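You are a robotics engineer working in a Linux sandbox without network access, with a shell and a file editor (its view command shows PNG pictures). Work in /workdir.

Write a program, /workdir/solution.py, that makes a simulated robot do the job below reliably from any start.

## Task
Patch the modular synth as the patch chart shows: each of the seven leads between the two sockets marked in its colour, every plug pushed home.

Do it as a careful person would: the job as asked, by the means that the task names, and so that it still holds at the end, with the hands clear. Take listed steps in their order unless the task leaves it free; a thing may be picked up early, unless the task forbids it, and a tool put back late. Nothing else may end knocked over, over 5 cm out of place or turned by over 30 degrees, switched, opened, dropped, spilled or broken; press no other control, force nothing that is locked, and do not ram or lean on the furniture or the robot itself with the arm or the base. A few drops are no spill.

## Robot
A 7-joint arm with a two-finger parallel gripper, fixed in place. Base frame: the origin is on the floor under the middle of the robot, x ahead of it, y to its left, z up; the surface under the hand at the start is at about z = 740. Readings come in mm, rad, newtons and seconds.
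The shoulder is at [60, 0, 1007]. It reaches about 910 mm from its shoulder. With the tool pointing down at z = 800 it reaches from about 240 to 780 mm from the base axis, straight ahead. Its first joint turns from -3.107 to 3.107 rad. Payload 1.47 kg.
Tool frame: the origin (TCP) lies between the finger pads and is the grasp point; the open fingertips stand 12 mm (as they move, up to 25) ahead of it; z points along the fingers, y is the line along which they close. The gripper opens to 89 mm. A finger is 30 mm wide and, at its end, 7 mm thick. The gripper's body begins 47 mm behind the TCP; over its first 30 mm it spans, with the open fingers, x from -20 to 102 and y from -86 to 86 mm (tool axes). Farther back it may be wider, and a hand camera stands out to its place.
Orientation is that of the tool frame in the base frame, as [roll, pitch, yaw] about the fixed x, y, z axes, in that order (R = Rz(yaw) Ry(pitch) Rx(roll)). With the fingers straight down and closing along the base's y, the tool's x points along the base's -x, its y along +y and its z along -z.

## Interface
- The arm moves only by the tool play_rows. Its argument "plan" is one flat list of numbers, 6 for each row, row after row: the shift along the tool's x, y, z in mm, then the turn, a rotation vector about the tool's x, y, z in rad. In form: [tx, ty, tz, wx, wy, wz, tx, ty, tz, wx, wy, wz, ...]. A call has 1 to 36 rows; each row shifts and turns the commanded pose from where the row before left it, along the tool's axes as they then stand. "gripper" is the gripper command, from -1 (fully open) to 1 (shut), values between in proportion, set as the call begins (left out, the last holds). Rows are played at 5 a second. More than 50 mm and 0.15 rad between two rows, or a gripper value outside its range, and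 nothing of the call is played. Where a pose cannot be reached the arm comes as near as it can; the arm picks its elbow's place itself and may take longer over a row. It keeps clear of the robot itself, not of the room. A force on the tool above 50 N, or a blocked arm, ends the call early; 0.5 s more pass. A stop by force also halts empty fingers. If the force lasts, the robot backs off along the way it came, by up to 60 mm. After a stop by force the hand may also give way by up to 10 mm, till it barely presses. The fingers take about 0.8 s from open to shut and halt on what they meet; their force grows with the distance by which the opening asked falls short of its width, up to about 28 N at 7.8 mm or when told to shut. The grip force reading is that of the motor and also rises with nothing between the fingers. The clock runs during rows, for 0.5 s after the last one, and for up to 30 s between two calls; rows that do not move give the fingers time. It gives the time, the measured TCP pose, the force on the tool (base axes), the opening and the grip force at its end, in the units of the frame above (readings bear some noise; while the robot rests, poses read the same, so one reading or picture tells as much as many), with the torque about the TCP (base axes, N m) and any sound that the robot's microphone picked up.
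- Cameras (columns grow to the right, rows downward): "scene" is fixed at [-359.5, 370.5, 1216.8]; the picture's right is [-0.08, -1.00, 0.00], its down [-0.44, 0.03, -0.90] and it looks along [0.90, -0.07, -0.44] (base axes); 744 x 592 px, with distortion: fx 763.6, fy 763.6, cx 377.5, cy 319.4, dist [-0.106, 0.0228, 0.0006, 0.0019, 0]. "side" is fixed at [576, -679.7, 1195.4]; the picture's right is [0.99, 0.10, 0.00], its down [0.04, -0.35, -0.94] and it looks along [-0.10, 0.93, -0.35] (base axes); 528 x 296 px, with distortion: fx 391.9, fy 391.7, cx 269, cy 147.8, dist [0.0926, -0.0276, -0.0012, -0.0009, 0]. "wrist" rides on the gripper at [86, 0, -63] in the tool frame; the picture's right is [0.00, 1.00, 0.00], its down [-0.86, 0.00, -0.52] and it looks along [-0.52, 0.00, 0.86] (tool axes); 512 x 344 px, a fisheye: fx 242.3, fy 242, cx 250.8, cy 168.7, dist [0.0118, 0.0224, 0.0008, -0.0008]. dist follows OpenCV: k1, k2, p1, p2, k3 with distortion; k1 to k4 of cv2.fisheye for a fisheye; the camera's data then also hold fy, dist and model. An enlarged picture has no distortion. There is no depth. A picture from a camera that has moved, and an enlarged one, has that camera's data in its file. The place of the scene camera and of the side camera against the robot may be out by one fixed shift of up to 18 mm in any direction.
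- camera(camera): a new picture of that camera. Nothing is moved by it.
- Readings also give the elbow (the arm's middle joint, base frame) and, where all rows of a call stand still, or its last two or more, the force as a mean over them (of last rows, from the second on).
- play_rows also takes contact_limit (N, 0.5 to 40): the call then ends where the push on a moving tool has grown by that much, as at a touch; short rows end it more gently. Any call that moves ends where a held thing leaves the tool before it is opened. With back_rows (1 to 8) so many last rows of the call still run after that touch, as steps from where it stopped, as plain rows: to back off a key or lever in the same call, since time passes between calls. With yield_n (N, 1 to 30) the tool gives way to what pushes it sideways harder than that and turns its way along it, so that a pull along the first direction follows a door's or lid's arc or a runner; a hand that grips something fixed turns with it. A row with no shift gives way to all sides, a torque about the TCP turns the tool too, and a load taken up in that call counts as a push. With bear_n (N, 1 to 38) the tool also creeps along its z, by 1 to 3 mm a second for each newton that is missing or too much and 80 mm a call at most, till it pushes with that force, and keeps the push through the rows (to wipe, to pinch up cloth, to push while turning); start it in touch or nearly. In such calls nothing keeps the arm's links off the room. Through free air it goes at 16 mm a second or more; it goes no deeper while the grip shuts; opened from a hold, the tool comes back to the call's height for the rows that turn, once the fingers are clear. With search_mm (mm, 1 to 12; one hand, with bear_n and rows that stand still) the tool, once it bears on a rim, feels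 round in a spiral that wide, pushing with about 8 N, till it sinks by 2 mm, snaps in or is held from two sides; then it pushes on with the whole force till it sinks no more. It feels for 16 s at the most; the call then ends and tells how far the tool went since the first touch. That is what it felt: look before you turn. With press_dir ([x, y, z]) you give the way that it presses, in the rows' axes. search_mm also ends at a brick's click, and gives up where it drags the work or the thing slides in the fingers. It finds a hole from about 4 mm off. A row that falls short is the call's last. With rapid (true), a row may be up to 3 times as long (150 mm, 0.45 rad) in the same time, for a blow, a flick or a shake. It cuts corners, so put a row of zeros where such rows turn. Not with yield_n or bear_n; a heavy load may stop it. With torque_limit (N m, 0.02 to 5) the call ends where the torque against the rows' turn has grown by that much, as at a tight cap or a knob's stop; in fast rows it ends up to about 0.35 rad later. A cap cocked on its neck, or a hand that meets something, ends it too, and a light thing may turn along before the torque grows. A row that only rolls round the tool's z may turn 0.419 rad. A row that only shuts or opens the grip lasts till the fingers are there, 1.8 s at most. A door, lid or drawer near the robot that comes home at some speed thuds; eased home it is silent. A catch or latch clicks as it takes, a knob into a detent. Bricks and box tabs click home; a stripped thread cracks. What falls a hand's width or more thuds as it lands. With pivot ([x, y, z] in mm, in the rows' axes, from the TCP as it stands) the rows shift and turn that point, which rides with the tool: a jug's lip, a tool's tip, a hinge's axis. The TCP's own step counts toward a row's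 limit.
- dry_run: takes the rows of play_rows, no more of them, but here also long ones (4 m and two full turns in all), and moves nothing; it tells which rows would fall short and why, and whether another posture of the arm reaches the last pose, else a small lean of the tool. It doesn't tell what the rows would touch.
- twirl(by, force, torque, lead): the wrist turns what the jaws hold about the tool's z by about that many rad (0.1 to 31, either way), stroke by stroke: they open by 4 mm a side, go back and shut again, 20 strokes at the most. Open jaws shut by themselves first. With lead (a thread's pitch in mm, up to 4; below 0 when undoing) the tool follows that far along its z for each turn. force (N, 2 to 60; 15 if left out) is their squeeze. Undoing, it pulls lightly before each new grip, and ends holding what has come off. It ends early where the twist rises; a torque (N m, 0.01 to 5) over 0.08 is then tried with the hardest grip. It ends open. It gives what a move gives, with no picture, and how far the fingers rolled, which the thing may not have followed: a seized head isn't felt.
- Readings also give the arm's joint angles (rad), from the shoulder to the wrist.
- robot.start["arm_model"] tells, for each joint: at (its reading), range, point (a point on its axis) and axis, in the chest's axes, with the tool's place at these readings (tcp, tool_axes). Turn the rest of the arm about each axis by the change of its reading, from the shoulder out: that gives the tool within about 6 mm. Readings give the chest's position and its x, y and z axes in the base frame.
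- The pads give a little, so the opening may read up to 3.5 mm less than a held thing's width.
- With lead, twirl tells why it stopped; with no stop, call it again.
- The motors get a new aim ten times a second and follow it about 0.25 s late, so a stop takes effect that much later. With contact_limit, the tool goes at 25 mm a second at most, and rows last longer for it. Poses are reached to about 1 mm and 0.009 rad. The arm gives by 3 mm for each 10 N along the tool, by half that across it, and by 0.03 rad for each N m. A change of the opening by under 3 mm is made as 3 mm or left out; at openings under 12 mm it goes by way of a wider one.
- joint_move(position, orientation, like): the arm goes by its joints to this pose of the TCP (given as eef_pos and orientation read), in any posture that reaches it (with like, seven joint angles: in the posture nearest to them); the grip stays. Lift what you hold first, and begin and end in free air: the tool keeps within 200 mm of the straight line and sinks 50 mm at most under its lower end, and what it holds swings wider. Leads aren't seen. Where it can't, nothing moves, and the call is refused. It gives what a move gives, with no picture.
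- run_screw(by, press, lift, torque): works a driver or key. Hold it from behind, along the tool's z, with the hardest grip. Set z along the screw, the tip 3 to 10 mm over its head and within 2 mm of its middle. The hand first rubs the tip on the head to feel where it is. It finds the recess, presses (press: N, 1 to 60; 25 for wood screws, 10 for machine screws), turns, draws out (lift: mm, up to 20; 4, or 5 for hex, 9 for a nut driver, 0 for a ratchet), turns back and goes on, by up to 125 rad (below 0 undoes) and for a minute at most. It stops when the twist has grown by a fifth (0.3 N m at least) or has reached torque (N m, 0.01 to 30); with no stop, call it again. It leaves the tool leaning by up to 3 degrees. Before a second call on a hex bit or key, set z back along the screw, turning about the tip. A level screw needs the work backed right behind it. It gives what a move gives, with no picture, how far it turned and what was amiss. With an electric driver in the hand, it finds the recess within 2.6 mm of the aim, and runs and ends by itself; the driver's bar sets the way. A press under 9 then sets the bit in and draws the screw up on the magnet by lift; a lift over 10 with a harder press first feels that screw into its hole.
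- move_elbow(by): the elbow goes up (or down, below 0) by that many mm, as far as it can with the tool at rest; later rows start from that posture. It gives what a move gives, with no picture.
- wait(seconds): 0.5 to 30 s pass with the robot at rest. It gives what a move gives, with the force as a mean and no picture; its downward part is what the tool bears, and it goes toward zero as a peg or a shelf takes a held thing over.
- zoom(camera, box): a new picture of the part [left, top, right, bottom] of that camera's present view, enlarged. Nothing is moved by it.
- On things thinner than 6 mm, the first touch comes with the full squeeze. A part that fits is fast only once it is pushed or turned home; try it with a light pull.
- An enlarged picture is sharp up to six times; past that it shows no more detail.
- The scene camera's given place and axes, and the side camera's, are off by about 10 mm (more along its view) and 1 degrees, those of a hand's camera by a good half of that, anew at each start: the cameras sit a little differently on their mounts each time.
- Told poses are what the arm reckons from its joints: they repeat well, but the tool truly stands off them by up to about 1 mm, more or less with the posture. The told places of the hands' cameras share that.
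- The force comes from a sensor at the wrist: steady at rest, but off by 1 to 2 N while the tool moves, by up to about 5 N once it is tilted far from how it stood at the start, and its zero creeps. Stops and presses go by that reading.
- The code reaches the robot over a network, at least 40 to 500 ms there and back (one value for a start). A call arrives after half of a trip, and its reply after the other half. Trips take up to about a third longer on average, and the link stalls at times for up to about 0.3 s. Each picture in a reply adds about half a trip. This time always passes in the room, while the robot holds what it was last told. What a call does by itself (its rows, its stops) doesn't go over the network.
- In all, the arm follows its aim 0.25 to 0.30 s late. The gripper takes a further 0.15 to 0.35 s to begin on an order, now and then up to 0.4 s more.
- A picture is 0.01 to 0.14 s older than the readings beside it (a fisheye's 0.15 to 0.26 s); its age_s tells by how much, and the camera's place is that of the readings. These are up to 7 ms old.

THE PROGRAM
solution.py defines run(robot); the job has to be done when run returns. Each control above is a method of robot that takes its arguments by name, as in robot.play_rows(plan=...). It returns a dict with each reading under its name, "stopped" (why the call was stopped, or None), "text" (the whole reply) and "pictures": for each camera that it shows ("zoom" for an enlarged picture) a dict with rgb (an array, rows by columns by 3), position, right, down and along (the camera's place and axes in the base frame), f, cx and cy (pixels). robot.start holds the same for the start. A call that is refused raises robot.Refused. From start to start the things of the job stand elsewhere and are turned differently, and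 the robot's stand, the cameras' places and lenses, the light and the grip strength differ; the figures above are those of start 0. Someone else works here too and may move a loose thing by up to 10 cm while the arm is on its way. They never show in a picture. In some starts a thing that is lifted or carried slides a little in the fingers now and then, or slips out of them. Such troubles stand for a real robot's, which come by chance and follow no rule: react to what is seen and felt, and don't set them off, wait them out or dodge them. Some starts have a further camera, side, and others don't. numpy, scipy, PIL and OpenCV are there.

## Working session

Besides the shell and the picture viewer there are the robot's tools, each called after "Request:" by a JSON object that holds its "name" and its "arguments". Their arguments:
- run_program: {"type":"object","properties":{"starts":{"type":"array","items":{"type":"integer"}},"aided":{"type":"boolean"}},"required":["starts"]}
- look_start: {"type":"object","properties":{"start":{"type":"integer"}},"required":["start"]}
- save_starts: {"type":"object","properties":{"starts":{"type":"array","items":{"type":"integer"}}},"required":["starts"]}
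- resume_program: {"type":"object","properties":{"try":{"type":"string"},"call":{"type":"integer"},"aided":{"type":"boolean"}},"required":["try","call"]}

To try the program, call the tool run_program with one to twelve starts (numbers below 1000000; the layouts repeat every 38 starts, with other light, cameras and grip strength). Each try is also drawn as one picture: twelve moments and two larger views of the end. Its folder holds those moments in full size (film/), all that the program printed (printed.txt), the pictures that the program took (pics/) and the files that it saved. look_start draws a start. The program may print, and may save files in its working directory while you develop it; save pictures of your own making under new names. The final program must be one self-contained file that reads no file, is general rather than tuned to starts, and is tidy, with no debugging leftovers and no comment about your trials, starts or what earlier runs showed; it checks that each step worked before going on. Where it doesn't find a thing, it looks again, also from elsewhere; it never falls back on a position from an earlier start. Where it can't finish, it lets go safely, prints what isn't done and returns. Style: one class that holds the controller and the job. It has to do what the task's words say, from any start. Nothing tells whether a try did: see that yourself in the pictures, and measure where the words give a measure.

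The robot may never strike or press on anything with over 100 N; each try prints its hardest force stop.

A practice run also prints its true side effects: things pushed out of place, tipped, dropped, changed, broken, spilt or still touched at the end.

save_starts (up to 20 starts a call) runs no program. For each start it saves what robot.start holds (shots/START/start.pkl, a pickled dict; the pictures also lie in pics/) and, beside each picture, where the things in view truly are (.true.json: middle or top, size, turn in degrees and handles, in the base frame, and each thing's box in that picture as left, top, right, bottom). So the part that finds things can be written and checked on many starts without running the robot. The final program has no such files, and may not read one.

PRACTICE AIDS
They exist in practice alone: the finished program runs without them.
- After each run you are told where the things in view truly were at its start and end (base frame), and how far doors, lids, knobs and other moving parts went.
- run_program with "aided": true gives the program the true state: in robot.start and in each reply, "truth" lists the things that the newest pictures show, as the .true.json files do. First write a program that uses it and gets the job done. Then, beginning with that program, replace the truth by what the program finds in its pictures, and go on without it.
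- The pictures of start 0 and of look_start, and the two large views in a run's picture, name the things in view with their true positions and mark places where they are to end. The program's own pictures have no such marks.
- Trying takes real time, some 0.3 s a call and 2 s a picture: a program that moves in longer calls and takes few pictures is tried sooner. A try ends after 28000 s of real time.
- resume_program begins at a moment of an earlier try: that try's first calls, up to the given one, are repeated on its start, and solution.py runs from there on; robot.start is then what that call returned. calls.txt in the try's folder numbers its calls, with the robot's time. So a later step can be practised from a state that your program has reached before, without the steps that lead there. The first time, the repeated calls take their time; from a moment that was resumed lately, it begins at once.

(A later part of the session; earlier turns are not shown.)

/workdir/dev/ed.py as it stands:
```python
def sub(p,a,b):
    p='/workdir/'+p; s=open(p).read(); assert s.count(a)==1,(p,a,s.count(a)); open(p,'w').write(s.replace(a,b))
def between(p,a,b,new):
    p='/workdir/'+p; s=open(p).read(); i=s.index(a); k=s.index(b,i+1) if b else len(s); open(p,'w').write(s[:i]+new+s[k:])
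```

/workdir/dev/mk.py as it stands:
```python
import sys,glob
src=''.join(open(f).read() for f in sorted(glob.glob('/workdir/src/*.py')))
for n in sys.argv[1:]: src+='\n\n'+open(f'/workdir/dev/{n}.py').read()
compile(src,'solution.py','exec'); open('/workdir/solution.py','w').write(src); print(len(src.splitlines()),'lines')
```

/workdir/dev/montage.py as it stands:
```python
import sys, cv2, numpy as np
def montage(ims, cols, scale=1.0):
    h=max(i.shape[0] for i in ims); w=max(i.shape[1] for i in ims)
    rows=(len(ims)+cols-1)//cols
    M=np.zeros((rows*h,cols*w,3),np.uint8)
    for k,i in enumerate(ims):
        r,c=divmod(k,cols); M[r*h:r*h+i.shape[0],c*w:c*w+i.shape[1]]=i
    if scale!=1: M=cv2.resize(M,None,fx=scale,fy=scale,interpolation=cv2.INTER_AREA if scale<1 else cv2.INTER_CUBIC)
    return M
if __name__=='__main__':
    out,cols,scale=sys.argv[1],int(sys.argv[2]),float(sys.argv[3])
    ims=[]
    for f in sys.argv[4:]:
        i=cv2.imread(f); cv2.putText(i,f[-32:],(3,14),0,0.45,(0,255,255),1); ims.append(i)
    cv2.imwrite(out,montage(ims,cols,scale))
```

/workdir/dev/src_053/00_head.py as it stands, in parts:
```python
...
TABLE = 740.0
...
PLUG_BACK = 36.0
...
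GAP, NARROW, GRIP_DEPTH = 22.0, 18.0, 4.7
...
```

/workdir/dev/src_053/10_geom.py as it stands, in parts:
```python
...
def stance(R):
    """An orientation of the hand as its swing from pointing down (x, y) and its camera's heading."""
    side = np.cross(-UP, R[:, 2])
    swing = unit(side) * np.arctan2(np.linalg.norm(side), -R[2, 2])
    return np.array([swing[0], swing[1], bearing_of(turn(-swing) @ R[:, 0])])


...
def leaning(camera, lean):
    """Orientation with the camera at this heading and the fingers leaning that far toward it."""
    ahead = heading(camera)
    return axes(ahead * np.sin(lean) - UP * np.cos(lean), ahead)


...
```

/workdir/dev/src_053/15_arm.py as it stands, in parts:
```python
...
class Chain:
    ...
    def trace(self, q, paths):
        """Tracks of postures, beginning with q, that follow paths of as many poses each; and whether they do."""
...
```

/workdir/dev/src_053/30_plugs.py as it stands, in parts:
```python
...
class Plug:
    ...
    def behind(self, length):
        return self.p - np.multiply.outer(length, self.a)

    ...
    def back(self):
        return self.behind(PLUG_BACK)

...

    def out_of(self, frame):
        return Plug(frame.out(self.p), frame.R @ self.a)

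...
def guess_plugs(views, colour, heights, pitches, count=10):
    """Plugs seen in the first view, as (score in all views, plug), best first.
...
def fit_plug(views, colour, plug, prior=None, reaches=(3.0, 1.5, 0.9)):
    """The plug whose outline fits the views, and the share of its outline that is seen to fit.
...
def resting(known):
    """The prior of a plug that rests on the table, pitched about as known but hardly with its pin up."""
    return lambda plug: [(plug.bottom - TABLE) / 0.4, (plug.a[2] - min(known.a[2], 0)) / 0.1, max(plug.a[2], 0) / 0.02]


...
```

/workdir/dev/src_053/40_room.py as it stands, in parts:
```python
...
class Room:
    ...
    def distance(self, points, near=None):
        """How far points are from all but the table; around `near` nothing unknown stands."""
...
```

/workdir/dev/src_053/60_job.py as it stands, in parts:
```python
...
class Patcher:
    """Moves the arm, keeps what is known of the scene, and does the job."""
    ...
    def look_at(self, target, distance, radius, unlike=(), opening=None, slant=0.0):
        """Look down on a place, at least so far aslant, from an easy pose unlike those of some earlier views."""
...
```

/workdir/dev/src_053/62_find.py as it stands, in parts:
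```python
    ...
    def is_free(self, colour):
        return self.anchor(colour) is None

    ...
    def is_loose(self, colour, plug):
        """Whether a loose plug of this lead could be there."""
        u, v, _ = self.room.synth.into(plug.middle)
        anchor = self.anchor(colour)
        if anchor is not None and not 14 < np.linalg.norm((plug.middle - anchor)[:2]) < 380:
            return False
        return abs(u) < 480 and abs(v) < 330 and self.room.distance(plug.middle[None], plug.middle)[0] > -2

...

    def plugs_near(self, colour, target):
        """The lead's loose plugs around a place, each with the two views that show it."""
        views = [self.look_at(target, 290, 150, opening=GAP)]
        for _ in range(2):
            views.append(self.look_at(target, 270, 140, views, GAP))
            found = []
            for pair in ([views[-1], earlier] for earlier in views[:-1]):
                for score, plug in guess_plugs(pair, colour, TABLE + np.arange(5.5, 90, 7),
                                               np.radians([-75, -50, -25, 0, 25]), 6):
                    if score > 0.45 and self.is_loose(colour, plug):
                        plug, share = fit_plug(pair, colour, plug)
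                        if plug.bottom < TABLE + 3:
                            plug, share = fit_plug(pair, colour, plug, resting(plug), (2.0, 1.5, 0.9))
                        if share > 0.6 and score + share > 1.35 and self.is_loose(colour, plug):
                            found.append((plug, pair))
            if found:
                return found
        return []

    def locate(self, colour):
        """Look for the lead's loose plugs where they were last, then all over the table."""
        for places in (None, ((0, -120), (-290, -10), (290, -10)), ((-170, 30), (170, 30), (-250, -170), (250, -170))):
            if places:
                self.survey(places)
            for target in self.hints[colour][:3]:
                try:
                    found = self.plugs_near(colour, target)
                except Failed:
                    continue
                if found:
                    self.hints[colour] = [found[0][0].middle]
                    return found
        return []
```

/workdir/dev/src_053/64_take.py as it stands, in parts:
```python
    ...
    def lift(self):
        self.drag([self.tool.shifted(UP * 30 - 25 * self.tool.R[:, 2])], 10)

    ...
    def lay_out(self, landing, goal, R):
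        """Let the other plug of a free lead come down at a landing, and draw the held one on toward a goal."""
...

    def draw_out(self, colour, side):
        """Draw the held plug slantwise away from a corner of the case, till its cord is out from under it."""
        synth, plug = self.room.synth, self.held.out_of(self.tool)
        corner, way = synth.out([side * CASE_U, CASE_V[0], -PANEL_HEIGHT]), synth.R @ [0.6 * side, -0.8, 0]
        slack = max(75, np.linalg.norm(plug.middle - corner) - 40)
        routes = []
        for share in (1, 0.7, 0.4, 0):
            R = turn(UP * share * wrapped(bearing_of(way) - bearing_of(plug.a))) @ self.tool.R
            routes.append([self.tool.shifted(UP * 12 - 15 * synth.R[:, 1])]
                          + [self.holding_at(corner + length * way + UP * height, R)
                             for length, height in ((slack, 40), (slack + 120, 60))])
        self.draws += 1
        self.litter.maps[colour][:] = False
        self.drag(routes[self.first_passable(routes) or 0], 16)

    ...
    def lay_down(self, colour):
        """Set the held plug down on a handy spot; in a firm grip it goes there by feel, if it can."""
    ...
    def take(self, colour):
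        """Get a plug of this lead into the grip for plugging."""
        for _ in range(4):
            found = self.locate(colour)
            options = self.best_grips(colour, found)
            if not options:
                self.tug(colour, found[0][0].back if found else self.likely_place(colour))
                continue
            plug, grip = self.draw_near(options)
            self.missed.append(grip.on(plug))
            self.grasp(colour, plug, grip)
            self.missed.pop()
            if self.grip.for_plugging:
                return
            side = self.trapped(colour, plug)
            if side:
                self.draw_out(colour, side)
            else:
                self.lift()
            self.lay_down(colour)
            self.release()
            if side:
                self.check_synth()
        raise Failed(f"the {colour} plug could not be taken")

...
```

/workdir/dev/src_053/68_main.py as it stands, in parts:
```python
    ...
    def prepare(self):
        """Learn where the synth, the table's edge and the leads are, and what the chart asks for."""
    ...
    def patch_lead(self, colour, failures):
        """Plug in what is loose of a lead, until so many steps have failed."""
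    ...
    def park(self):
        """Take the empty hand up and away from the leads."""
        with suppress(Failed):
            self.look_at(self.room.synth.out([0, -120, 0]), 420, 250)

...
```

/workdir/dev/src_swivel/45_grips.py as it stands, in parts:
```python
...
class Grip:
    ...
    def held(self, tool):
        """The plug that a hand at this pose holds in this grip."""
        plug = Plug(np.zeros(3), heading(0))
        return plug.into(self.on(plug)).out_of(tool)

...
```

View /tmp/m120.png

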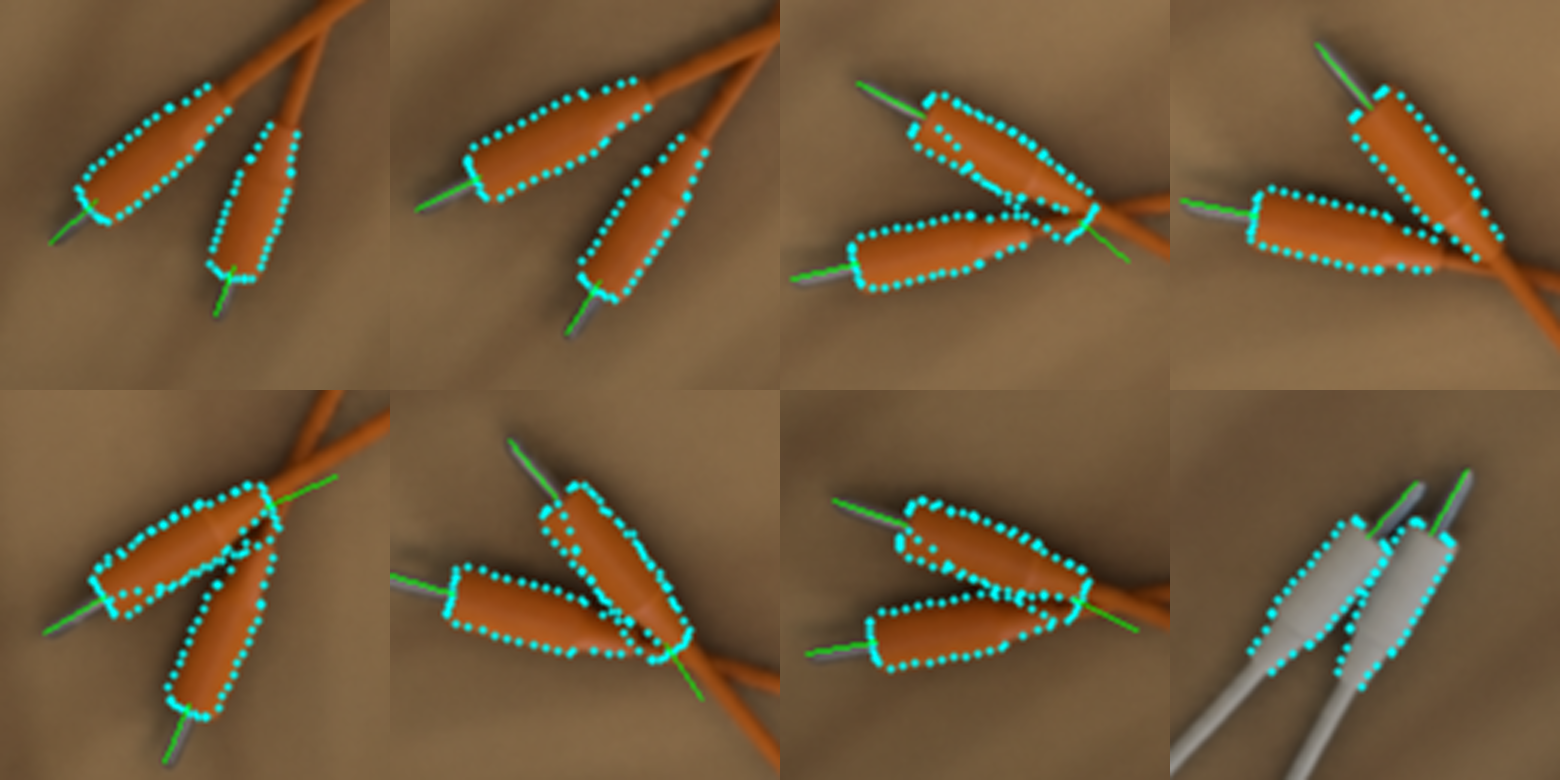

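```bash
cd /workdir && python3 - <<'E'
import sys
sys.path.insert(0,'/workdir/dev')
from ed import *
sub('src/30_plugs.py','''    def out_of(self, frame):
''','''    def distance(self, point):
        """How far a point is from its axis, between shoulder and back."""
        return np.linalg.norm(self.behind(np.clip((self.p - point) @ self.a, 0, PLUG_BACK)) - point)

    def out_of(self, frame):
''')
between('src/62_find.py','    def plugs_near(self, colour, target):','    def locate(self, colour):','''    def plugs_near(self, colour, target):
        """The lead's loose plugs around a place, each with the two views that show it; no two in one spot."""
        views = [self.look_at(target, 290, 150, opening=GAP)]
        for _ in range(2):
            views.append(self.look_at(target, 270, 140, views, GAP))
            fits, found = [], []
            for pair in ([views[-1], earlier] for earlier in views[:-1]):
                for score, plug in guess_plugs(pair, colour, TABLE + np.arange(5.5, 90, 7),
                                               np.radians([-75, -50, -25, 0, 25]), 6):
                    if score > 0.45 and self.is_loose(colour, plug):
                        plug, share = fit_plug(pair, colour, plug)
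                        if plug.bottom < TABLE + 3:
                            plug, share = fit_plug(pair, colour, plug, resting(plug), (2.0, 1.5, 0.9))
                        if share > 0.6 and score + share > 1.35 and self.is_loose(colour, plug):
                            fits.append((score + share, plug, pair))
            for _, plug, pair in sorted(fits, key=lambda fit: -fit[0]):
                if all(other.distance(plug.middle) > 6.5 for other, _ in found):
                    found.append((plug, pair))
            if found:
                return found
        return []

''')
sub('src/64_take.py','''    def draw_out(self, colour, side):
''','''    def spread(self):
        """Let the held lead hang free and draw it out along the synth's front, so that its plugs come apart."""
        along = self.room.synth.R[:, 0]
        way = 1 if self.held.out_of(self.tool).a @ along < 0 else -1
        landing = self.landing((0, 4), way)
        self.lay_out(landing, landing - 300 * way * along, leaning(stance(self.tool.R)[2], 0))

    def draw_out(self, colour, side):
''')
sub('src/64_take.py','''            else:
                self.lift()
            self.lay_down(colour)
''','''            else:
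                self.lift()
                if self.is_free(colour) and sum(other.distance(plug.back) < 22 for other, _ in found) > 1:
                    self.spread()
            self.lay_down(colour)
''')
E
cat > dev/e19.py <<'E'
trace(Patcher,['spread'])
def run(robot):
    j=Patcher(Rec(robot)); J[0]=j; J.append(robot.start)
    SNAP.update('tug let_go draw_out spread release'.split())
    try:
        j.prepare()
        for c in ('orange','white'): j.patch_lead(c,6)
        j.park()
    except Exception as e: print(repr(e)); log(traceback.format_exc())
E
python3 dev/mk.py rec e6 e19
```

```text
2373 lines
```

Request:
{"name": "run_program", "arguments": {"starts": [138,24]}}

```text
start 138: the program ran to its end; ended at 618 s after 367 calls; force stops 0; side effects: none; picture: runs/055_start138/film.png
truly, at the start (base frame, mm): red patch lead middle [456.0, 326.0, 742.0]; red patch plug middle [462.0, 227.0, 745.0], turned -161.0 degrees; red patch plug middle [504.0, 240.0, 745.0], turned -161.0 degrees; yellow patch lead middle [371.0, -362.0, 742.0]; yellow patch plug middle [349.0, -265.0, 745.0], turned -180.0 degrees; yellow patch plug middle [393.0, -264.0, 745.0], turned 96.0 degrees; purple patch lead middle [489.0, -418.0, 742.0]; purple patch plug middle [524.0, -323.0, 745.0], turned 150.0 degrees; purple patch plug middle [548.0, -344.0, 745.0], turned 162.0 degrees; blue patch lead middle [422.0, 104.0, 742.0]; blue patch plug middle [358.0, 28.0, 745.0], turned 154.0 degrees; blue patch plug middle [397.0, 7.0, 745.0], turned 128.0 degrees; green patch lead middle [599.0, 319.0, 742.0]; green patch plug middle [555.0, 230.0, 745.0], turned 170.0 degrees; green patch plug middle [598.0, 219.0, 745.0], turned 170.0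 degrees; orange patch lead middle [393.0, -402.0, 744.0]
truly, at the end (base frame, mm): red patch lead middle [456.0, 326.0, 742.0]; red patch plug middle [462.0, 227.0, 745.0], turned -161.0 degrees; red patch plug middle [504.0, 240.0, 745.0], turned -161.0 degrees; yellow patch lead middle [371.0, -362.0, 742.0]; yellow patch plug middle [349.0, -265.0, 745.0], turned -180.0 degrees; yellow patch plug middle [393.0, -264.0, 745.0], turned 178.0 degrees; purple patch lead middle [489.0, -418.0, 742.0]; purple patch plug middle [524.0, -323.0, 745.0], turned 150.0 degrees; purple patch plug middle [548.0, -344.0, 745.0], turned 162.0 degrees; blue patch lead middle [422.0, 104.0, 743.0]; blue patch plug middle [358.0, 28.0, 746.0], turned -28.0 degrees; blue patch plug middle [397.0, 7.0, 746.0], turned -28.0 degrees; green patch lead middle [599.0, 319.0, 742.0]; green patch plug middle [555.0, 230.0, 745.0], turned 170.0 degrees; green patch plug middle [598.0, 219.0, 745.0], turned 170.0 degrees; orange patch lead middle [510.0, -127.0, 874.0]
orange lead: the fingers met something beside the orange plug
orange lead: the arm fell short of its pose
orange [1, 1] 420; white [1, 1] 608;

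start 24: the program ran to its end; ended at 520 s after 316 calls; force stops 0; side effects: none; picture: runs/055_start24/film.png
truly, at the start (base frame, mm): red patch lead middle [456.0, 326.0, 742.0]; red patch plug middle [462.0, 227.0, 745.0], turned -161.0 degrees; red patch plug middle [504.0, 240.0, 745.0], turned -161.0 degrees; yellow patch lead middle [371.0, -362.0, 742.0]; yellow patch plug middle [349.0, -265.0, 745.0], turned -180.0 degrees; yellow patch plug middle [393.0, -264.0, 745.0], turned 96.0 degrees; purple patch lead middle [489.0, -418.0, 742.0]; purple patch plug middle [524.0, -323.0, 745.0], turned 150.0 degrees; purple patch plug middle [548.0, -344.0, 745.0], turned 162.0 degrees; blue patch lead middle [422.0, 104.0, 742.0]; blue patch plug middle [358.0, 28.0, 745.0], turned 154.0 degrees; blue patch plug middle [397.0, 7.0, 745.0], turned 128.0 degrees; green patch lead middle [599.0, 319.0, 742.0]; green patch plug middle [555.0, 230.0, 745.0], turned 170.0 degrees; green patch plug middle [598.0, 219.0, 745.0], turned 170.0 degrees; orange patch lead middle [393.0, -402.0, 744.0]
truly, at the end (base frame, mm): red patch lead middle [456.0, 326.0, 742.0]; red patch plug middle [462.0, 227.0, 745.0], turned -161.0 degrees; red patch plug middle [504.0, 240.0, 745.0], turned -161.0 degrees; yellow patch lead middle [371.0, -362.0, 743.0]; yellow patch plug middle [349.0, -265.0, 745.0], turned -180.0 degrees; yellow patch plug middle [393.0, -264.0, 746.0], turned 178.0 degrees; purple patch lead middle [489.0, -418.0, 742.0]; purple patch plug middle [524.0, -323.0, 745.0], turned 150.0 degrees; purple patch plug middle [548.0, -344.0, 745.0], turned 162.0 degrees; blue patch lead middle [422.0, 104.0, 742.0]; blue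 patch plug middle [353.0, 32.0, 745.0], turned 148.0 degrees; blue patch plug middle [397.0, 7.0, 745.0], turned 152.0 degrees; green patch lead middle [599.0, 319.0, 742.0]; green patch plug middle [555.0, 230.0, 745.0], turned 170.0 degrees; green patch plug middle [598.0, 219.0, 745.0], turned 170.0 degrees; orange patch lead middle [487.0, -132.0, 889.0]
orange lead: the fingers met something beside the orange plug
orange [1, 1] 333; white [1, 1] 511;
```

```bash
cd /workdir && for s in 138 24; do echo == $s; grep -nE "^(> (take|grasp|spread|lay_down|let_go|bring|set_in)|! )|< plugs_near" runs/055_start$s/log.txt | cut -c1-190; done; ls runs/055_start138/*.jpg runs/055_start24/*.jpg
```

```text
== 138
68:> take orange
85:< plugs_near [[Plug([ 431.27 -302.72  745.07],[ 0.48  0.88 -0.  ]),[V,V]],[Plug([ 398.61 -299.9   745.91],[-0.08  1.    0.03]),[V,V]]]
90:> grasp orange Plug([ 431.27 -302.72  745.07],[ 0.48  0.88 -0.  ]) Grip(75,-1,28,8)
103:! grasp Failed: the fingers met something beside the orange plug
106:! take Failed: the fingers met something beside the orange plug
107:! plug_in Failed: the fingers met something beside the orange plug
108:> let_go orange
134:> take orange
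149:< plugs_near [[Plug([ 430.16 -302.45  745.31],[ 0.48  0.88 -0.  ]),[V,V]],[Plug([ 396.87 -298.54  746.3 ],[-0.11  0.99  0.03]),[V,V]]]
154:> grasp orange Plug([ 430.16 -302.45  745.31],[ 0.48  0.88 -0.  ]) Grip(60,1,15,0)
171:> spread
183:> lay_down orange
207:< plugs_near [[Plug([355.47 124.23 745.07],[ 0.38  0.88 -0.28]),[V,V]]]
212:> grasp orange Plug([355.47 124.23 745.07],[ 0.38  0.88 -0.28]) Grip(75,-1,28,0)
228:> bring orange
254:> set_in orange [0,6] -0.69
284:> take_by_neck [475.39 -87.68 793.17] -0.69 18.00
302:> take orange
317:< plugs_near [[Plug([ 358.3  -212.98  744.94],[-0.94 -0.18 -0.28]),[V,V]]]
322:> grasp orange Plug([ 358.3  -212.98  744.94],[-0.94 -0.18 -0.28]) Grip(75,-1,28,0)
337:> bring orange
352:> set_in orange [0,7] 0.36
368:! set_in Failed: the arm fell short of its pose
371:! plug_in Failed: the arm fell short of its pose
372:> let_go orange
374:> lay_down orange
400:> take orange
411:< plugs_near [[Plug([ 340.53 -189.82  744.76],[-0.96 -0.06 -0.27]),[V,V]]]
416:> grasp orange Plug([ 340.53 -189.82  744.76],[-0.96 -0.06 -0.27]) Grip(75,-1,28,0)
432:> bring orange
447:> set_in orange [0,7] 0.36
472:> take_by_neck [ 475.1  -122.33  793.17] 0.36 18.00
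511:> take white
526:< plugs_near [[Plug([361.68 164.73 745.68],[ 0.35 -0.94  0.  ]),[V,V]],[Plug([402.87 180.1  745.67],[ 0.35 -0.94  0.  ]),[V,V]]]
531:> grasp white Plug([402.87 180.1  745.67],[ 0.35 -0.94  0.  ]) Grip(75,-1,28,0)
547:> bring white
574:> set_in white [0,9] 0.36
598:> take_by_neck [ 475.9  -192.73  793.17] 0.36 26.00
625:> take white
639:< plugs_near [[Plug([ 383.65 -148.7   748.23],[-0.84 -0.09 -0.53]),[V,V]]]
644:> grasp white Plug([ 383.65 -148.7   748.23],[-0.84 -0.09 -0.53]) Grip(75,-1,28,0)
659:> bring white
674:> set_in white [0,8] 0.19
698:> take_by_neck [ 475.65 -157.53  793.17] 0.19 22.00
== 24
68:> take orange
85:< plugs_near [[Plug([ 430.87 -300.64  744.92],[ 0.47  0.88 -0.01]),[V,V]],[Plug([ 397.42 -296.55  745.84],[-0.11  0.99  0.02]),[V,V]]]
91:> grasp orange Plug([ 430.87 -300.64  744.92],[ 0.47  0.88 -0.01]) Grip(75,-1,28,8)
104:! grasp Failed: the fingers met something beside the orange plug
107:! take Failed: the fingers met something beside the orange plug
108:! plug_in Failed: the fingers met something beside the orange plug
109:> let_go orange
135:> take orange
152:< plugs_near [[Plug([ 431.16 -301.4   745.11],[0.47 0.88 0.01]),[V,V]],[Plug([ 397.91 -297.95  745.06],[-0.1   0.99  0.  ]),[V,V]]]
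157:> grasp orange Plug([ 431.16 -301.4   745.11],[0.47 0.88 0.01]) Grip(60,1,15,0)
174:> spread
186:> lay_down orange
212:< plugs_near [[Plug([356.77 124.43 744.83],[ 0.32  0.91 -0.28]),[V,V]],[Plug([382.54 -71.48 745.18],[ 0.85 -0.52 -0.02]),[V,V]]]
217:> grasp orange Plug([356.77 124.43 744.83],[ 0.32  0.91 -0.28]) Grip(75,-1,28,0)
233:> bring orange
258:> set_in orange [0,6] -0.86
283:> take_by_neck [475.28 -86.11 792.84] -0.86 18.00
300:> take orange
315:< plugs_near [[Plug([ 355.1  -217.84  744.96],[-0.94 -0.19 -0.29]),[V,V]]]
320:> grasp orange Plug([ 355.1  -217.84  744.96],[-0.94 -0.19 -0.29]) Grip(75,-1,28,0)
335:> bring orange
350:> set_in orange [0,7] 0.36
390:> take_by_neck [ 475.06 -121.36  792.84] 0.36 26.00
432:> take white
447:< plugs_near [[Plug([403.24 180.63 744.82],[ 0.35 -0.94  0.  ]),[V,V]],[Plug([362.06 165.07 744.85],[ 0.35 -0.94 -0.  ]),[V,V]]]
452:> grasp white Plug([403.24 180.63 744.82],[ 0.35 -0.94  0.  ]) Grip(75,-1,28,0)
468:> bring white
493:> set_in white [0,9] 0.54
517:> take_by_neck [ 476.39 -191.06  792.84] 0.54 26.00
540:> take white
554:< plugs_near [[Plug([390.4  -45.24 747.8 ],[-0.78  0.38 -0.49]),[V,V]]]
559:> grasp white Plug([390.4  -45.24 747.8 ],[-0.78  0.38 -0.49]) Grip(75,-1,28,15)
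574:> bring white
589:> set_in white [0,8] 0.19
613:> take_by_neck [ 475.93 -156.16  792.84] 0.19 18.00
runs/055_start138/d_0052_release.jpg
runs/055_start138/d_0053_let_go.jpg
runs/055_start138/d_0081_spread.jpg
runs/055_start138/d_0089_release.jpg
runs/055_start138/d_0195_release.jpg
runs/055_start138/d_0196_let_go.jpg
runs/055_start138/n_0048_f_grasp.jpg
runs/055_start138/n_0049_w_grasp.jpg
runs/055_start138/n_0182_f_set_in.jpg
runs/055_start138/n_0183_w_set_in.jpg
runs/055_start24/d_0053_release.jpg
runs/055_start24/d_0054_let_go.jpg
runs/055_start24/d_0082_spread.jpg
runs/055_start24/d_0090_release.jpg
runs/055_start24/n_0049_f_grasp.jpg
runs/055_start24/n_0050_w_grasp.jpg
```

```bash
cd /workdir && sed -n 171,200p runs/055_start138/log.txt | cut -c1-210; sed -n 352,372p runs/055_start138/log.txt | cut -c1-210; python3 dev/montage.py /tmp/m121.png 3 0.7 runs/055_start138/d_0053_let_go.jpg runs/055_start138/d_0081_spread.jpg runs/055_start138/d_0089_release.jpg runs/055_start138/n_0182_f_set_in.jpg runs/055_start138/n_0183_w_set_in.jpg runs/055_start24/d_0090_release.jpg
```

```text
> spread
> lay_out [ 304.98 -109.7   740.17] [301.59 190.28 740.17] M
> hoist
   [73 t=131.7] joint_move 0  p=[423.4, -315.3, 1106.7] F=[0.0, 0.5, -0.2] w=10.5 q=[-0.8, 0.0, 0.1, 1.6, -0.0, 1.5, -1.8]   
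   [74 t=133.7] joint_move 0  p=[372.5, -316.2, 1107.6] F=[0.0, 0.4, 0.0] w=10.5 q=[-0.9, -0.1, 0.1, 1.8, 0.0, 1.5, -1.9]   
   [75 t=135.7] joint_move 0  p=[309.7, -99.7, 1107.7] F=[0.0, 0.1, -0.2] w=10.5 q=[-0.1, -0.7, -0.2, 2.2, -0.1, 1.6, -1.3]   
   [76 t=138.6] wait 0 {'seconds': 2} p=[310.1, -100.2, 1107.8] F=[-0.2, 0.6, 0.0] w=10.5 q=[-0.1, -0.7, -0.2, 2.2, -0.1, 1.6, -1.3]   
   [77 t=139.8] joint_move 0  p=[310.2, -100.4, 1080.6] F=[-0.3, 0.5, 0.0] w=10.5 q=[-0.1, -0.7, -0.2, 2.3, -0.1, 1.5, -1.3]   
   [78 t=141.6] wait 0 {'seconds': 1} p=[310.3, -100.2, 1080.8] F=[-0.2, 0.6, 0.0] w=10.5 q=[-0.1, -0.7, -0.2, 2.3, -0.1, 1.5, -1.3]   
   [79 t=143.0] joint_move 0  p=[308.8, 5.6, 1047.5] F=[-0.5, 0.6, 0.0] w=10.5 q=[0.0, -0.8, -0.0, 2.5, -0.0, 1.5, -1.0]   
   [80 t=144.4] joint_move 0  p=[308.0, 79.5, 977.6] F=[-0.2, 0.4, -0.6] w=10.5 q=[0.3, -0.8, -0.0, 2.6, 0.0, 1.3, -0.8]   
   [81] zoom {'camera': 'scene', 'box': [144, 165, 535, 477]}
> lay_down orange
   [82 t=145.9] play_rows 1 {'contact_limit': 10} p=[308.0, 79.5, 977.5] F=[-0.2, 0.5, 0.0] w=9.9 q=[0.3, -0.8, -0.0, 2.6, 0.0, 1.3, -0.8]   
> handy_spots orange
< handy_spots [Plug([352.35 123.35 745.67],[-0.17  0.98  0.  ]),Plug([332.35 123.13 745.67],[-0.17  0.98  0.  ]),Plug([332.58 103.13 745.67],[-0.17  0.98  0.  ]),Plug([353.93 -16.64 745.67],[-0.17  0.98  0.  ])
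> first_passable [[F([354.86 109.1  815.38]),F([354.86 109.1  795.38])],[F([334.86 108.87 815.38]),F([334.86 108.87 795.38])],[F([335.09  88.88 815.38]),F([335.09  88.88 795.38])],[F([356.44 -30.89 815.38]),F([
< first_passable 0
   [83 t=154.7] play_rows 7 {'contact_limit': 10} p=[355.7, 109.5, 816.0] F=[-0.1, 0.4, -1.0] w=9.9 q=[0.9, -0.2, -0.8, 2.8, 0.6, 0.7, -2.2]   
   [84 t=156.4] play_rows 1 {'contact_limit': 10} p=[354.9, 109.5, 795.6] F=[0.0, 0.3, -1.4] w=9.9 q=[0.9, -0.1, -0.8, 2.8, 0.7, 0.7, -2.3]   
   [85 t=158.0] play_rows 1 {'contact_limit': 10} p=[354.9, 109.8, 776.5] F=[-0.1, 0.2, -1.0] w=9.9 q=[0.9, -0.0, -0.8, 2.7, 0.9, 0.7, -2.4]   
   [86 t=160.0] play_rows 6 {'contact_limit': 3.0} p=[354.7, 109.6, 770.3] F=[-0.1, 0.3, -0.8] w=9.9 q=[0.9, 0.0, -0.8, 2.7, 1.0, 0.7, -2.5]  stopped in row 6: the force on the tool changed by as much as was as
> release
   [87 t=161.8] play_rows 3 {'gripper': 0.51} p=[354.6, 109.6, 770.3] F=[-0.1, 0.2, -1.0] w=22.0 q=[0.9, 0.0, -0.8, 2.7, 1.0, 0.7, -2.5]   
   [88 t=163.4] play_rows 3  p=[357.4, 94.5, 836.5] F=[-0.3, 0.6, -1.2] w=22.0 q=[0.8, -0.3, -0.8, 2.7, 0.5, 0.8, -2.1]   
   [89] zoom {'camera': 'scene', 'box': [144, 165, 535, 477]}
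> locate orange
> plugs_near orange [354.43 111.54 745.67]
   [90 t=166.0] joint_move 0  p=[396.5, 124.6, 955.9] F=[-0.7, 0.9, 0.1] w=22.0 q=[0.4, -0.2, -0.0, 2.3, 0.0, 1.3, -2.4]   
   [91 t=167.1] play_rows 1  p=[396.4, 124.7, 955.9] F=[-0.8, 0.7, 0.2] w=22.0 q=[0.4, -0.2, -0.0, 2.3, 0.0, 1.3, -2.4]   
> set_in orange [0,7] 0.36
> check_held [1.50,0.70,0.08]
   [175] zoom {'camera': 'wrist', 'box': [216, 213, 298, 270]}
< fit_rims [Plug([ 471.34 -124.57  824.34],[-0.05 -0.01 -1.  ]),1.43]
< check_held True held Plug([-20.73  -0.51  21.13],[-0.94 -0.01  0.35])
   [176 t=309.6] play_rows 3  p=[464.0, -127.1, 845.1] F=[-0.3, 0.1, -1.1] w=9.9 q=[-0.9, 0.6, -0.0, 2.6, -1.2, -1.2, -0.1]   
> find_socket [0,7]
   [177] zoom {'camera': 'wrist', 'box': [210, 238, 297, 299]}
< find_socket [ 475.1  -122.85  793.17]
> check_held [1.00,0.70,0.08]
   [178] zoom {'camera': 'wrist', 'box': [217, 226, 296, 281]}
< fit_rims [Plug([ 475.61 -123.45  817.6 ],[ 0.02 -0.02 -1.  ]),1.53]
< check_held True held Plug([-21.18  -0.3   21.22],[-0.93  0.01  0.37])
   [179 t=312.2] play_rows 3  p=[464.2, -127.4, 841.3] F=[-1.2, -0.4, 9.5] w=9.9 q=[-0.9, 0.7, -0.0, 2.6, -1.3, -1.2, -0.1]   
   [180 t=313.6] play_rows 3  p=[464.4, -127.3, 841.3] F=[-1.5, -0.1, 19.6] w=9.9 q=[-0.9, 0.7, -0.0, 2.6, -1.2, -1.2, -0.1]   
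   [181 t=315.1] play_rows 3  p=[463.6, -126.9, 833.3] F=[-0.8, -0.6, 8.9] w=9.9 q=[-0.9, 0.7, -0.0, 2.6, -1.2, -1.2, -0.1]   
! set_in Failed: the arm fell short of its pose
   [182] zoom {'camera': 'scene', 'box': [338, 294, 476, 404]}
   [183] zoom {'camera': 'wrist', 'box': [181, 193, 333, 299]}
! plug_in Failed: the arm fell short of its pose
> let_go orange
```

View /tmp/m121.png

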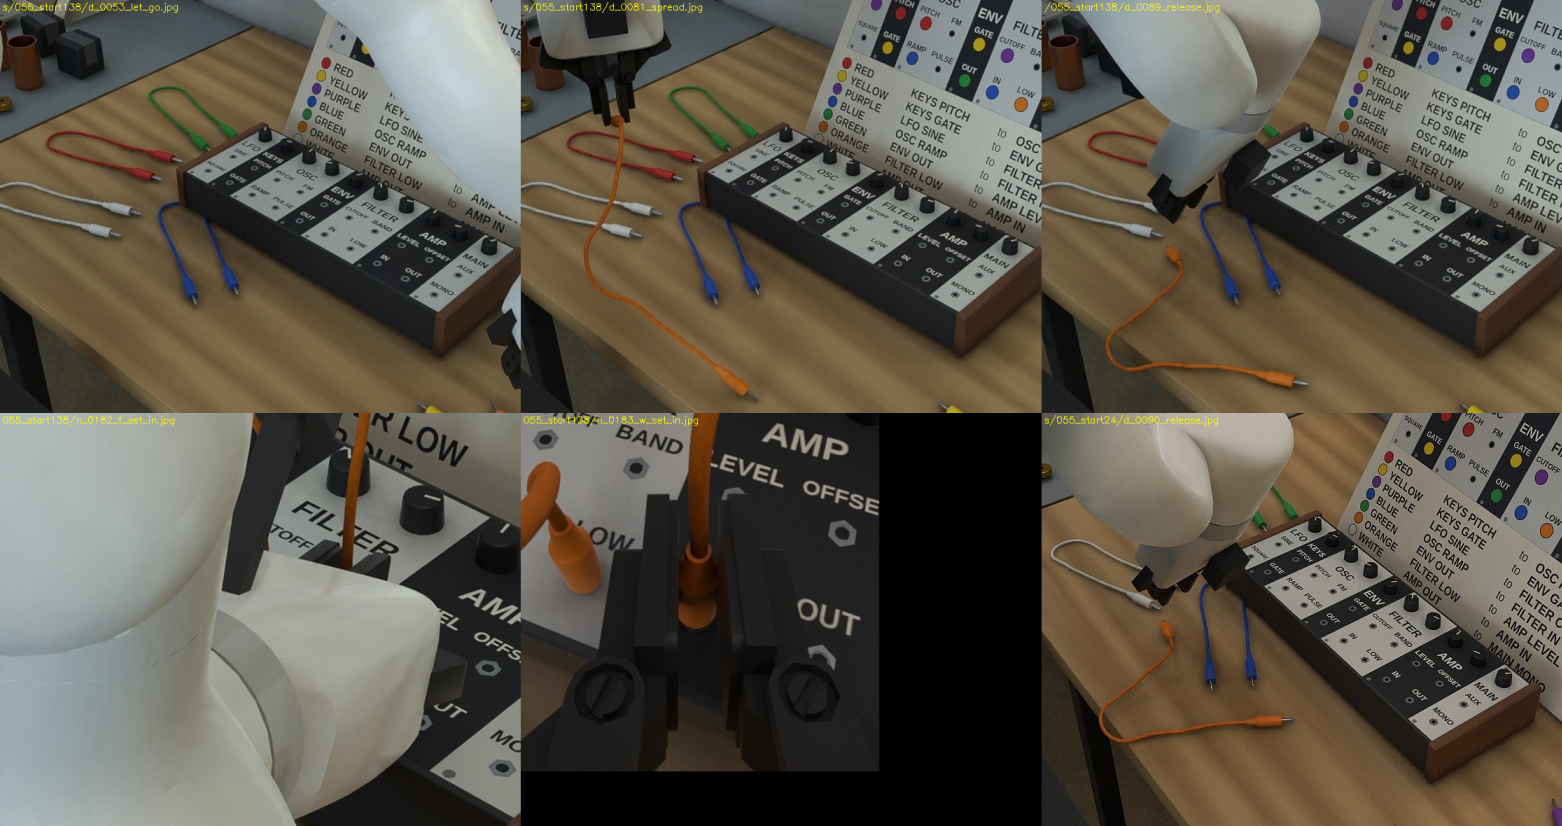

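```bash
cd /workdir && sed -n 317,352p runs/055_start138/log.txt | cut -c1-200; sed -n 372,380p runs/055_start138/log.txt | cut -c1-200; sed -n 432,474p runs/055_start138/log.txt | grep -E "held|fit_rims" | cut -c1-160; ls runs/055_start138/pics | sort -n | grep png | sed -n 30,62p | tr '\n' ' '
```

```text
< plugs_near [[Plug([ 358.3  -212.98  744.94],[-0.94 -0.18 -0.28]),[V,V]]]
< locate [[Plug([ 358.3  -212.98  744.94],[-0.94 -0.18 -0.28]),[V,V]]]
> draw_near [[Plug([ 358.3  -212.98  744.94],[-0.94 -0.18 -0.28]),Grip(75,-1,28,0)],[Plug([ 358.3  -212.98  744.94],[-0.94 -0.18 -0.28]),Grip(79,-1,28,0)],[Plug([ 358.3  -212.98  744.94],[-0.94 -0.18 
   [158 t=281.6] joint_move 0  p=[376.8, -208.7, 821.8] F=[-0.9, 0.9, 0.3] w=22.0 q=[-0.6, 0.0, 0.0, 2.5, -0.1, 0.7, -0.6]   
< draw_near [Plug([ 358.3  -212.98  744.94],[-0.94 -0.18 -0.28]),Grip(75,-1,28,0)]
> grasp orange Plug([ 358.3  -212.98  744.94],[-0.94 -0.18 -0.28]) Grip(75,-1,28,0)
   [159 t=282.6] play_rows 1  p=[377.0, -208.7, 822.2] F=[-0.7, 1.0, 0.4] w=22.0 q=[-0.6, 0.0, 0.0, 2.5, -0.1, 0.7, -0.6]   
> seen_anew orange Plug([ 358.3  -212.98  744.94],[-0.94 -0.18 -0.28]) 1.00
   [160] zoom {'camera': 'wrist', 'box': [195, 132, 316, 217]}
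< fit_plug [Plug([ 358.52 -212.5   745.78],[-0.95 -0.18 -0.27]),0.82]
< seen_anew Plug([ 358.52 -212.5   745.78],[-0.95 -0.18 -0.27])
   [161 t=284.7] play_rows 3  p=[374.0, -208.4, 783.6] F=[-0.6, 0.7, 0.5] w=22.0 q=[-0.6, 0.1, 0.0, 2.5, -0.1, 0.6, -0.6]   
   [162 t=286.0] play_rows 2  p=[375.1, -209.6, 774.2] F=[-0.5, 0.8, 0.4] w=22.0 q=[-0.6, 0.1, -0.0, 2.5, -0.1, 0.6, -0.6]   
> seen_anew orange Plug([ 358.52 -212.5   745.78],[-0.95 -0.18 -0.27]) 2.00
   [163] zoom {'camera': 'wrist', 'box': [180, 176, 333, 283]}
< fit_plug [Plug([ 358.85 -213.39  745.98],[-0.9  -0.32 -0.28]),0.18]
   [164 t=289.3] play_rows 8 {'contact_limit': 3.0} p=[375.0, -209.5, 767.0] F=[-0.6, 0.8, 1.0] w=22.0 q=[-0.6, 0.2, -0.0, 2.5, -0.1, 0.6, -0.6]  stopped in row 8: the force on the tool changed by as 
   [165 t=290.4] play_rows 1  p=[375.0, -209.3, 768.0] F=[-0.5, 0.9, 0.5] w=22.0 q=[-0.6, 0.2, -0.0, 2.5, -0.1, 0.6, -0.6]   
> close_on orange Plug([ 358.52 -212.5   745.78],[-0.95 -0.18 -0.27]) F([ 374.   -209.6   767.91]) Grip(75,-1,28,0)
   [166 t=292.3] play_rows 2 {'gripper': 1.0} p=[375.0, -209.3, 767.9] F=[-0.6, 0.9, 0.3] w=9.9 q=[-0.6, 0.2, -0.0, 2.5, -0.1, 0.6, -0.6]   
> bring orange
   [167 t=295.4] play_rows 2 {'contact_limit': 10} p=[377.9, -209.2, 822.6] F=[-0.6, 1.1, 0.0] w=9.9 q=[-0.6, 0.0, 0.0, 2.5, -0.1, 0.7, -0.7]   
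> check_held [2.00,1.00,0.12]
   [168] zoom {'camera': 'wrist', 'box': [216, 212, 299, 270]}
< fit_rims [Plug([ 360.88 -213.06  799.99],[-0.94 -0.17 -0.29]),0.94]
< check_held True held Plug([-13.71  -0.24  24.11],[-0.92 -0.01  0.4 ])
> entry Plug([-13.71  -0.24  24.11],[-0.92 -0.01  0.4 ]) [0,7] 0.00
< entry [0.85,0.36,[-0.3 -0.1  0.   2.3 -0.3  1.2 -0.5]..[-1.   0.5 -0.2  2.7 -1.5 -1.2  0. ]]
   [169 t=298.3] play_rows 2  p=[396.7, -187.2, 870.7] F=[-0.6, 1.0, 0.1] w=9.9 q=[-0.5, -0.1, 0.0, 2.4, -0.1, 0.9, -0.6]   
   [170 t=299.8] joint_move 0  p=[373.7, -160.7, 895.0] F=[-0.9, 0.8, 0.2] w=9.9 q=[-0.4, -0.1, 0.1, 2.3, -0.3, 1.2, -0.6]   
   [171 t=301.7] joint_move 0  p=[384.9, -156.6, 887.6] F=[-1.1, 0.8, 0.9] w=9.9 q=[-0.4, -0.4, 0.1, 2.8, -0.7, 0.5, -0.3]   
   [172 t=303.9] joint_move 0  p=[392.6, -154.0, 883.9] F=[-0.2, 0.5, 0.1] w=9.9 q=[-0.8, -0.3, -0.2, 3.0, -1.2, -0.5, -0.2]   
   [173 t=305.9] joint_move 0  p=[404.6, -148.7, 877.0] F=[-0.1, 0.1, -1.2] w=9.9 q=[-1.0, 0.5, -0.2, 2.7, -1.5, -1.2, 0.0]   
   [174 t=307.5] play_rows 4  p=[461.0, -128.2, 851.7] F=[-0.2, 0.4, -1.2] w=9.9 q=[-0.9, 0.6, -0.0, 2.6, -1.3, -1.2, -0.0]   
< bring [[0,7],0.36]
> set_in orange [0,7] 0.36
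> let_go orange
   [184 t=317.2] play_rows 1  p=[463.3, -126.0, 849.0] F=[0.0, 0.4, -1.4] w=9.9 q=[-0.9, 0.6, -0.0, 2.6, -1.3, -1.2, -0.0]   
> lay_down orange
   [185 t=318.7] play_rows 1 {'contact_limit': 10} p=[463.9, -126.2, 865.3] F=[-0.2, 0.3, -1.3] w=9.9 q=[-0.9, 0.5, -0.0, 2.6, -1.3, -1.2, 0.0]   
> handy_spots orange
< handy_spots [Plug([ 296.2  -217.3   745.67],[-0.77 -0.64  0.  ]),Plug([ 295.97 -197.3   745.67],[-0.77 -0.64  0.  ]),Plug([ 315.97 -197.08  745.67],[-1.  0.  0.]),Plug([ 316.42 -237.08  745.67],[-0.
   [186] joint_move REFUSED it found no way there; nothing moved [-0.6 -0.4  0.1  2.9 -0.7  0.2 -0.6]
   [186 t=321.4] joint_move 0  p=[416.3, -150.4, 862.3] F=[-0.2, 0.4, -0.2] w=9.9 q=[-0.8, 0.0, -0.1, 2.9, -1.1, -0.7, -0.3]   
   [187] joint_move REFUSED it found no way there; nothing moved [-0.6 -0.4  0.1  2.9 -0.7  0.2 -0.6]
> check_held [2.00,1.00,0.12]
< fit_rims [Plug([ 343.93 -190.18  799.35],[-0.94 -0.07 -0.35]),1.18]
< check_held True held Plug([-12.98  -0.02  24.96],[-0.89  0.01  0.46])
> check_held [1.50,0.70,0.08]
< fit_rims [Plug([ 475.7  -122.05  830.25],[ 0.  0. -1.]),1.62]
< check_held True held Plug([-11.99  -0.07  24.17],[-0.89  0.01  0.46])
> check_held [1.00,0.70,0.08]
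< fit_rims [Plug([ 475.26 -121.94  818.01],[ 0.  0. -1.]),1.61]
< check_held True held Plug([-11.82  -0.14  24.17],[-0.89  0.01  0.46])
> check_held [0.70,0.70,0.05]
< fit_rims [Plug([ 475.47 -122.61  797.19],[ 0.01  0.   -1.  ]),1.67]
< check_held True held Plug([-11.78  -0.26  24.1 ],[-0.89  0.    0.46])
114_zoom.png 117_zoom.png 121_zoom.png 125_zoom.png 130_zoom.png 149_zoom.png 151_zoom.png 152_zoom.png 153_zoom.png 160_zoom.png 162_zoom.png 185_zoom.png 188_zoom.png 191_zoom.png 195_zoom.png 200_zoom.png 208_zoom.png 210_zoom.png 211_zoom.png 215_zoom.png 216_zoom.png 232_zoom.png 233_zoom.png 237_zoom.png 240_zoom.png 244_zoom.png 247_zoom.png 250_zoom.png 256_zoom.png 263_zoom.png 265_zoom.png 266_zoom.png 267_zoom.png 
```

```bash
cd /workdir && cat > dev/e20.py <<'E'
trace(Patcher,['spread'])
FORCE={'purple','green','white'}; NOW=[False]
_bg=Patcher.best_grips
def bg(j,colour,found):
    o=_bg(j,colour,found)
    if colour in FORCE and j.is_free(colour):
        m=[x for x in o if not x[1].for_plugging]
        if m: FORCE.discard(colour); NOW[0]=True; return m
    return o
Patcher.best_grips=bg
_ld=Patcher.lay_down
def ld(j,colour):
    if NOW[0]: NOW[0]=False; j.spread()
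    return _ld(j,colour)
Patcher.lay_down=ld
def run(robot):
    j=Patcher(Rec(robot)); J[0]=j; J.append(robot.start)
    SNAP.update('tug let_go draw_out release'.split())
    try:
        j.prepare()
        for c in ('red','purple','green','white'): j.patch_lead(c,6)
        j.park()
    except Exception as e: print(repr(e)); log(traceback.format_exc())
E
python3 dev/mk.py rec e6 e20
```

```text
2387 lines
```

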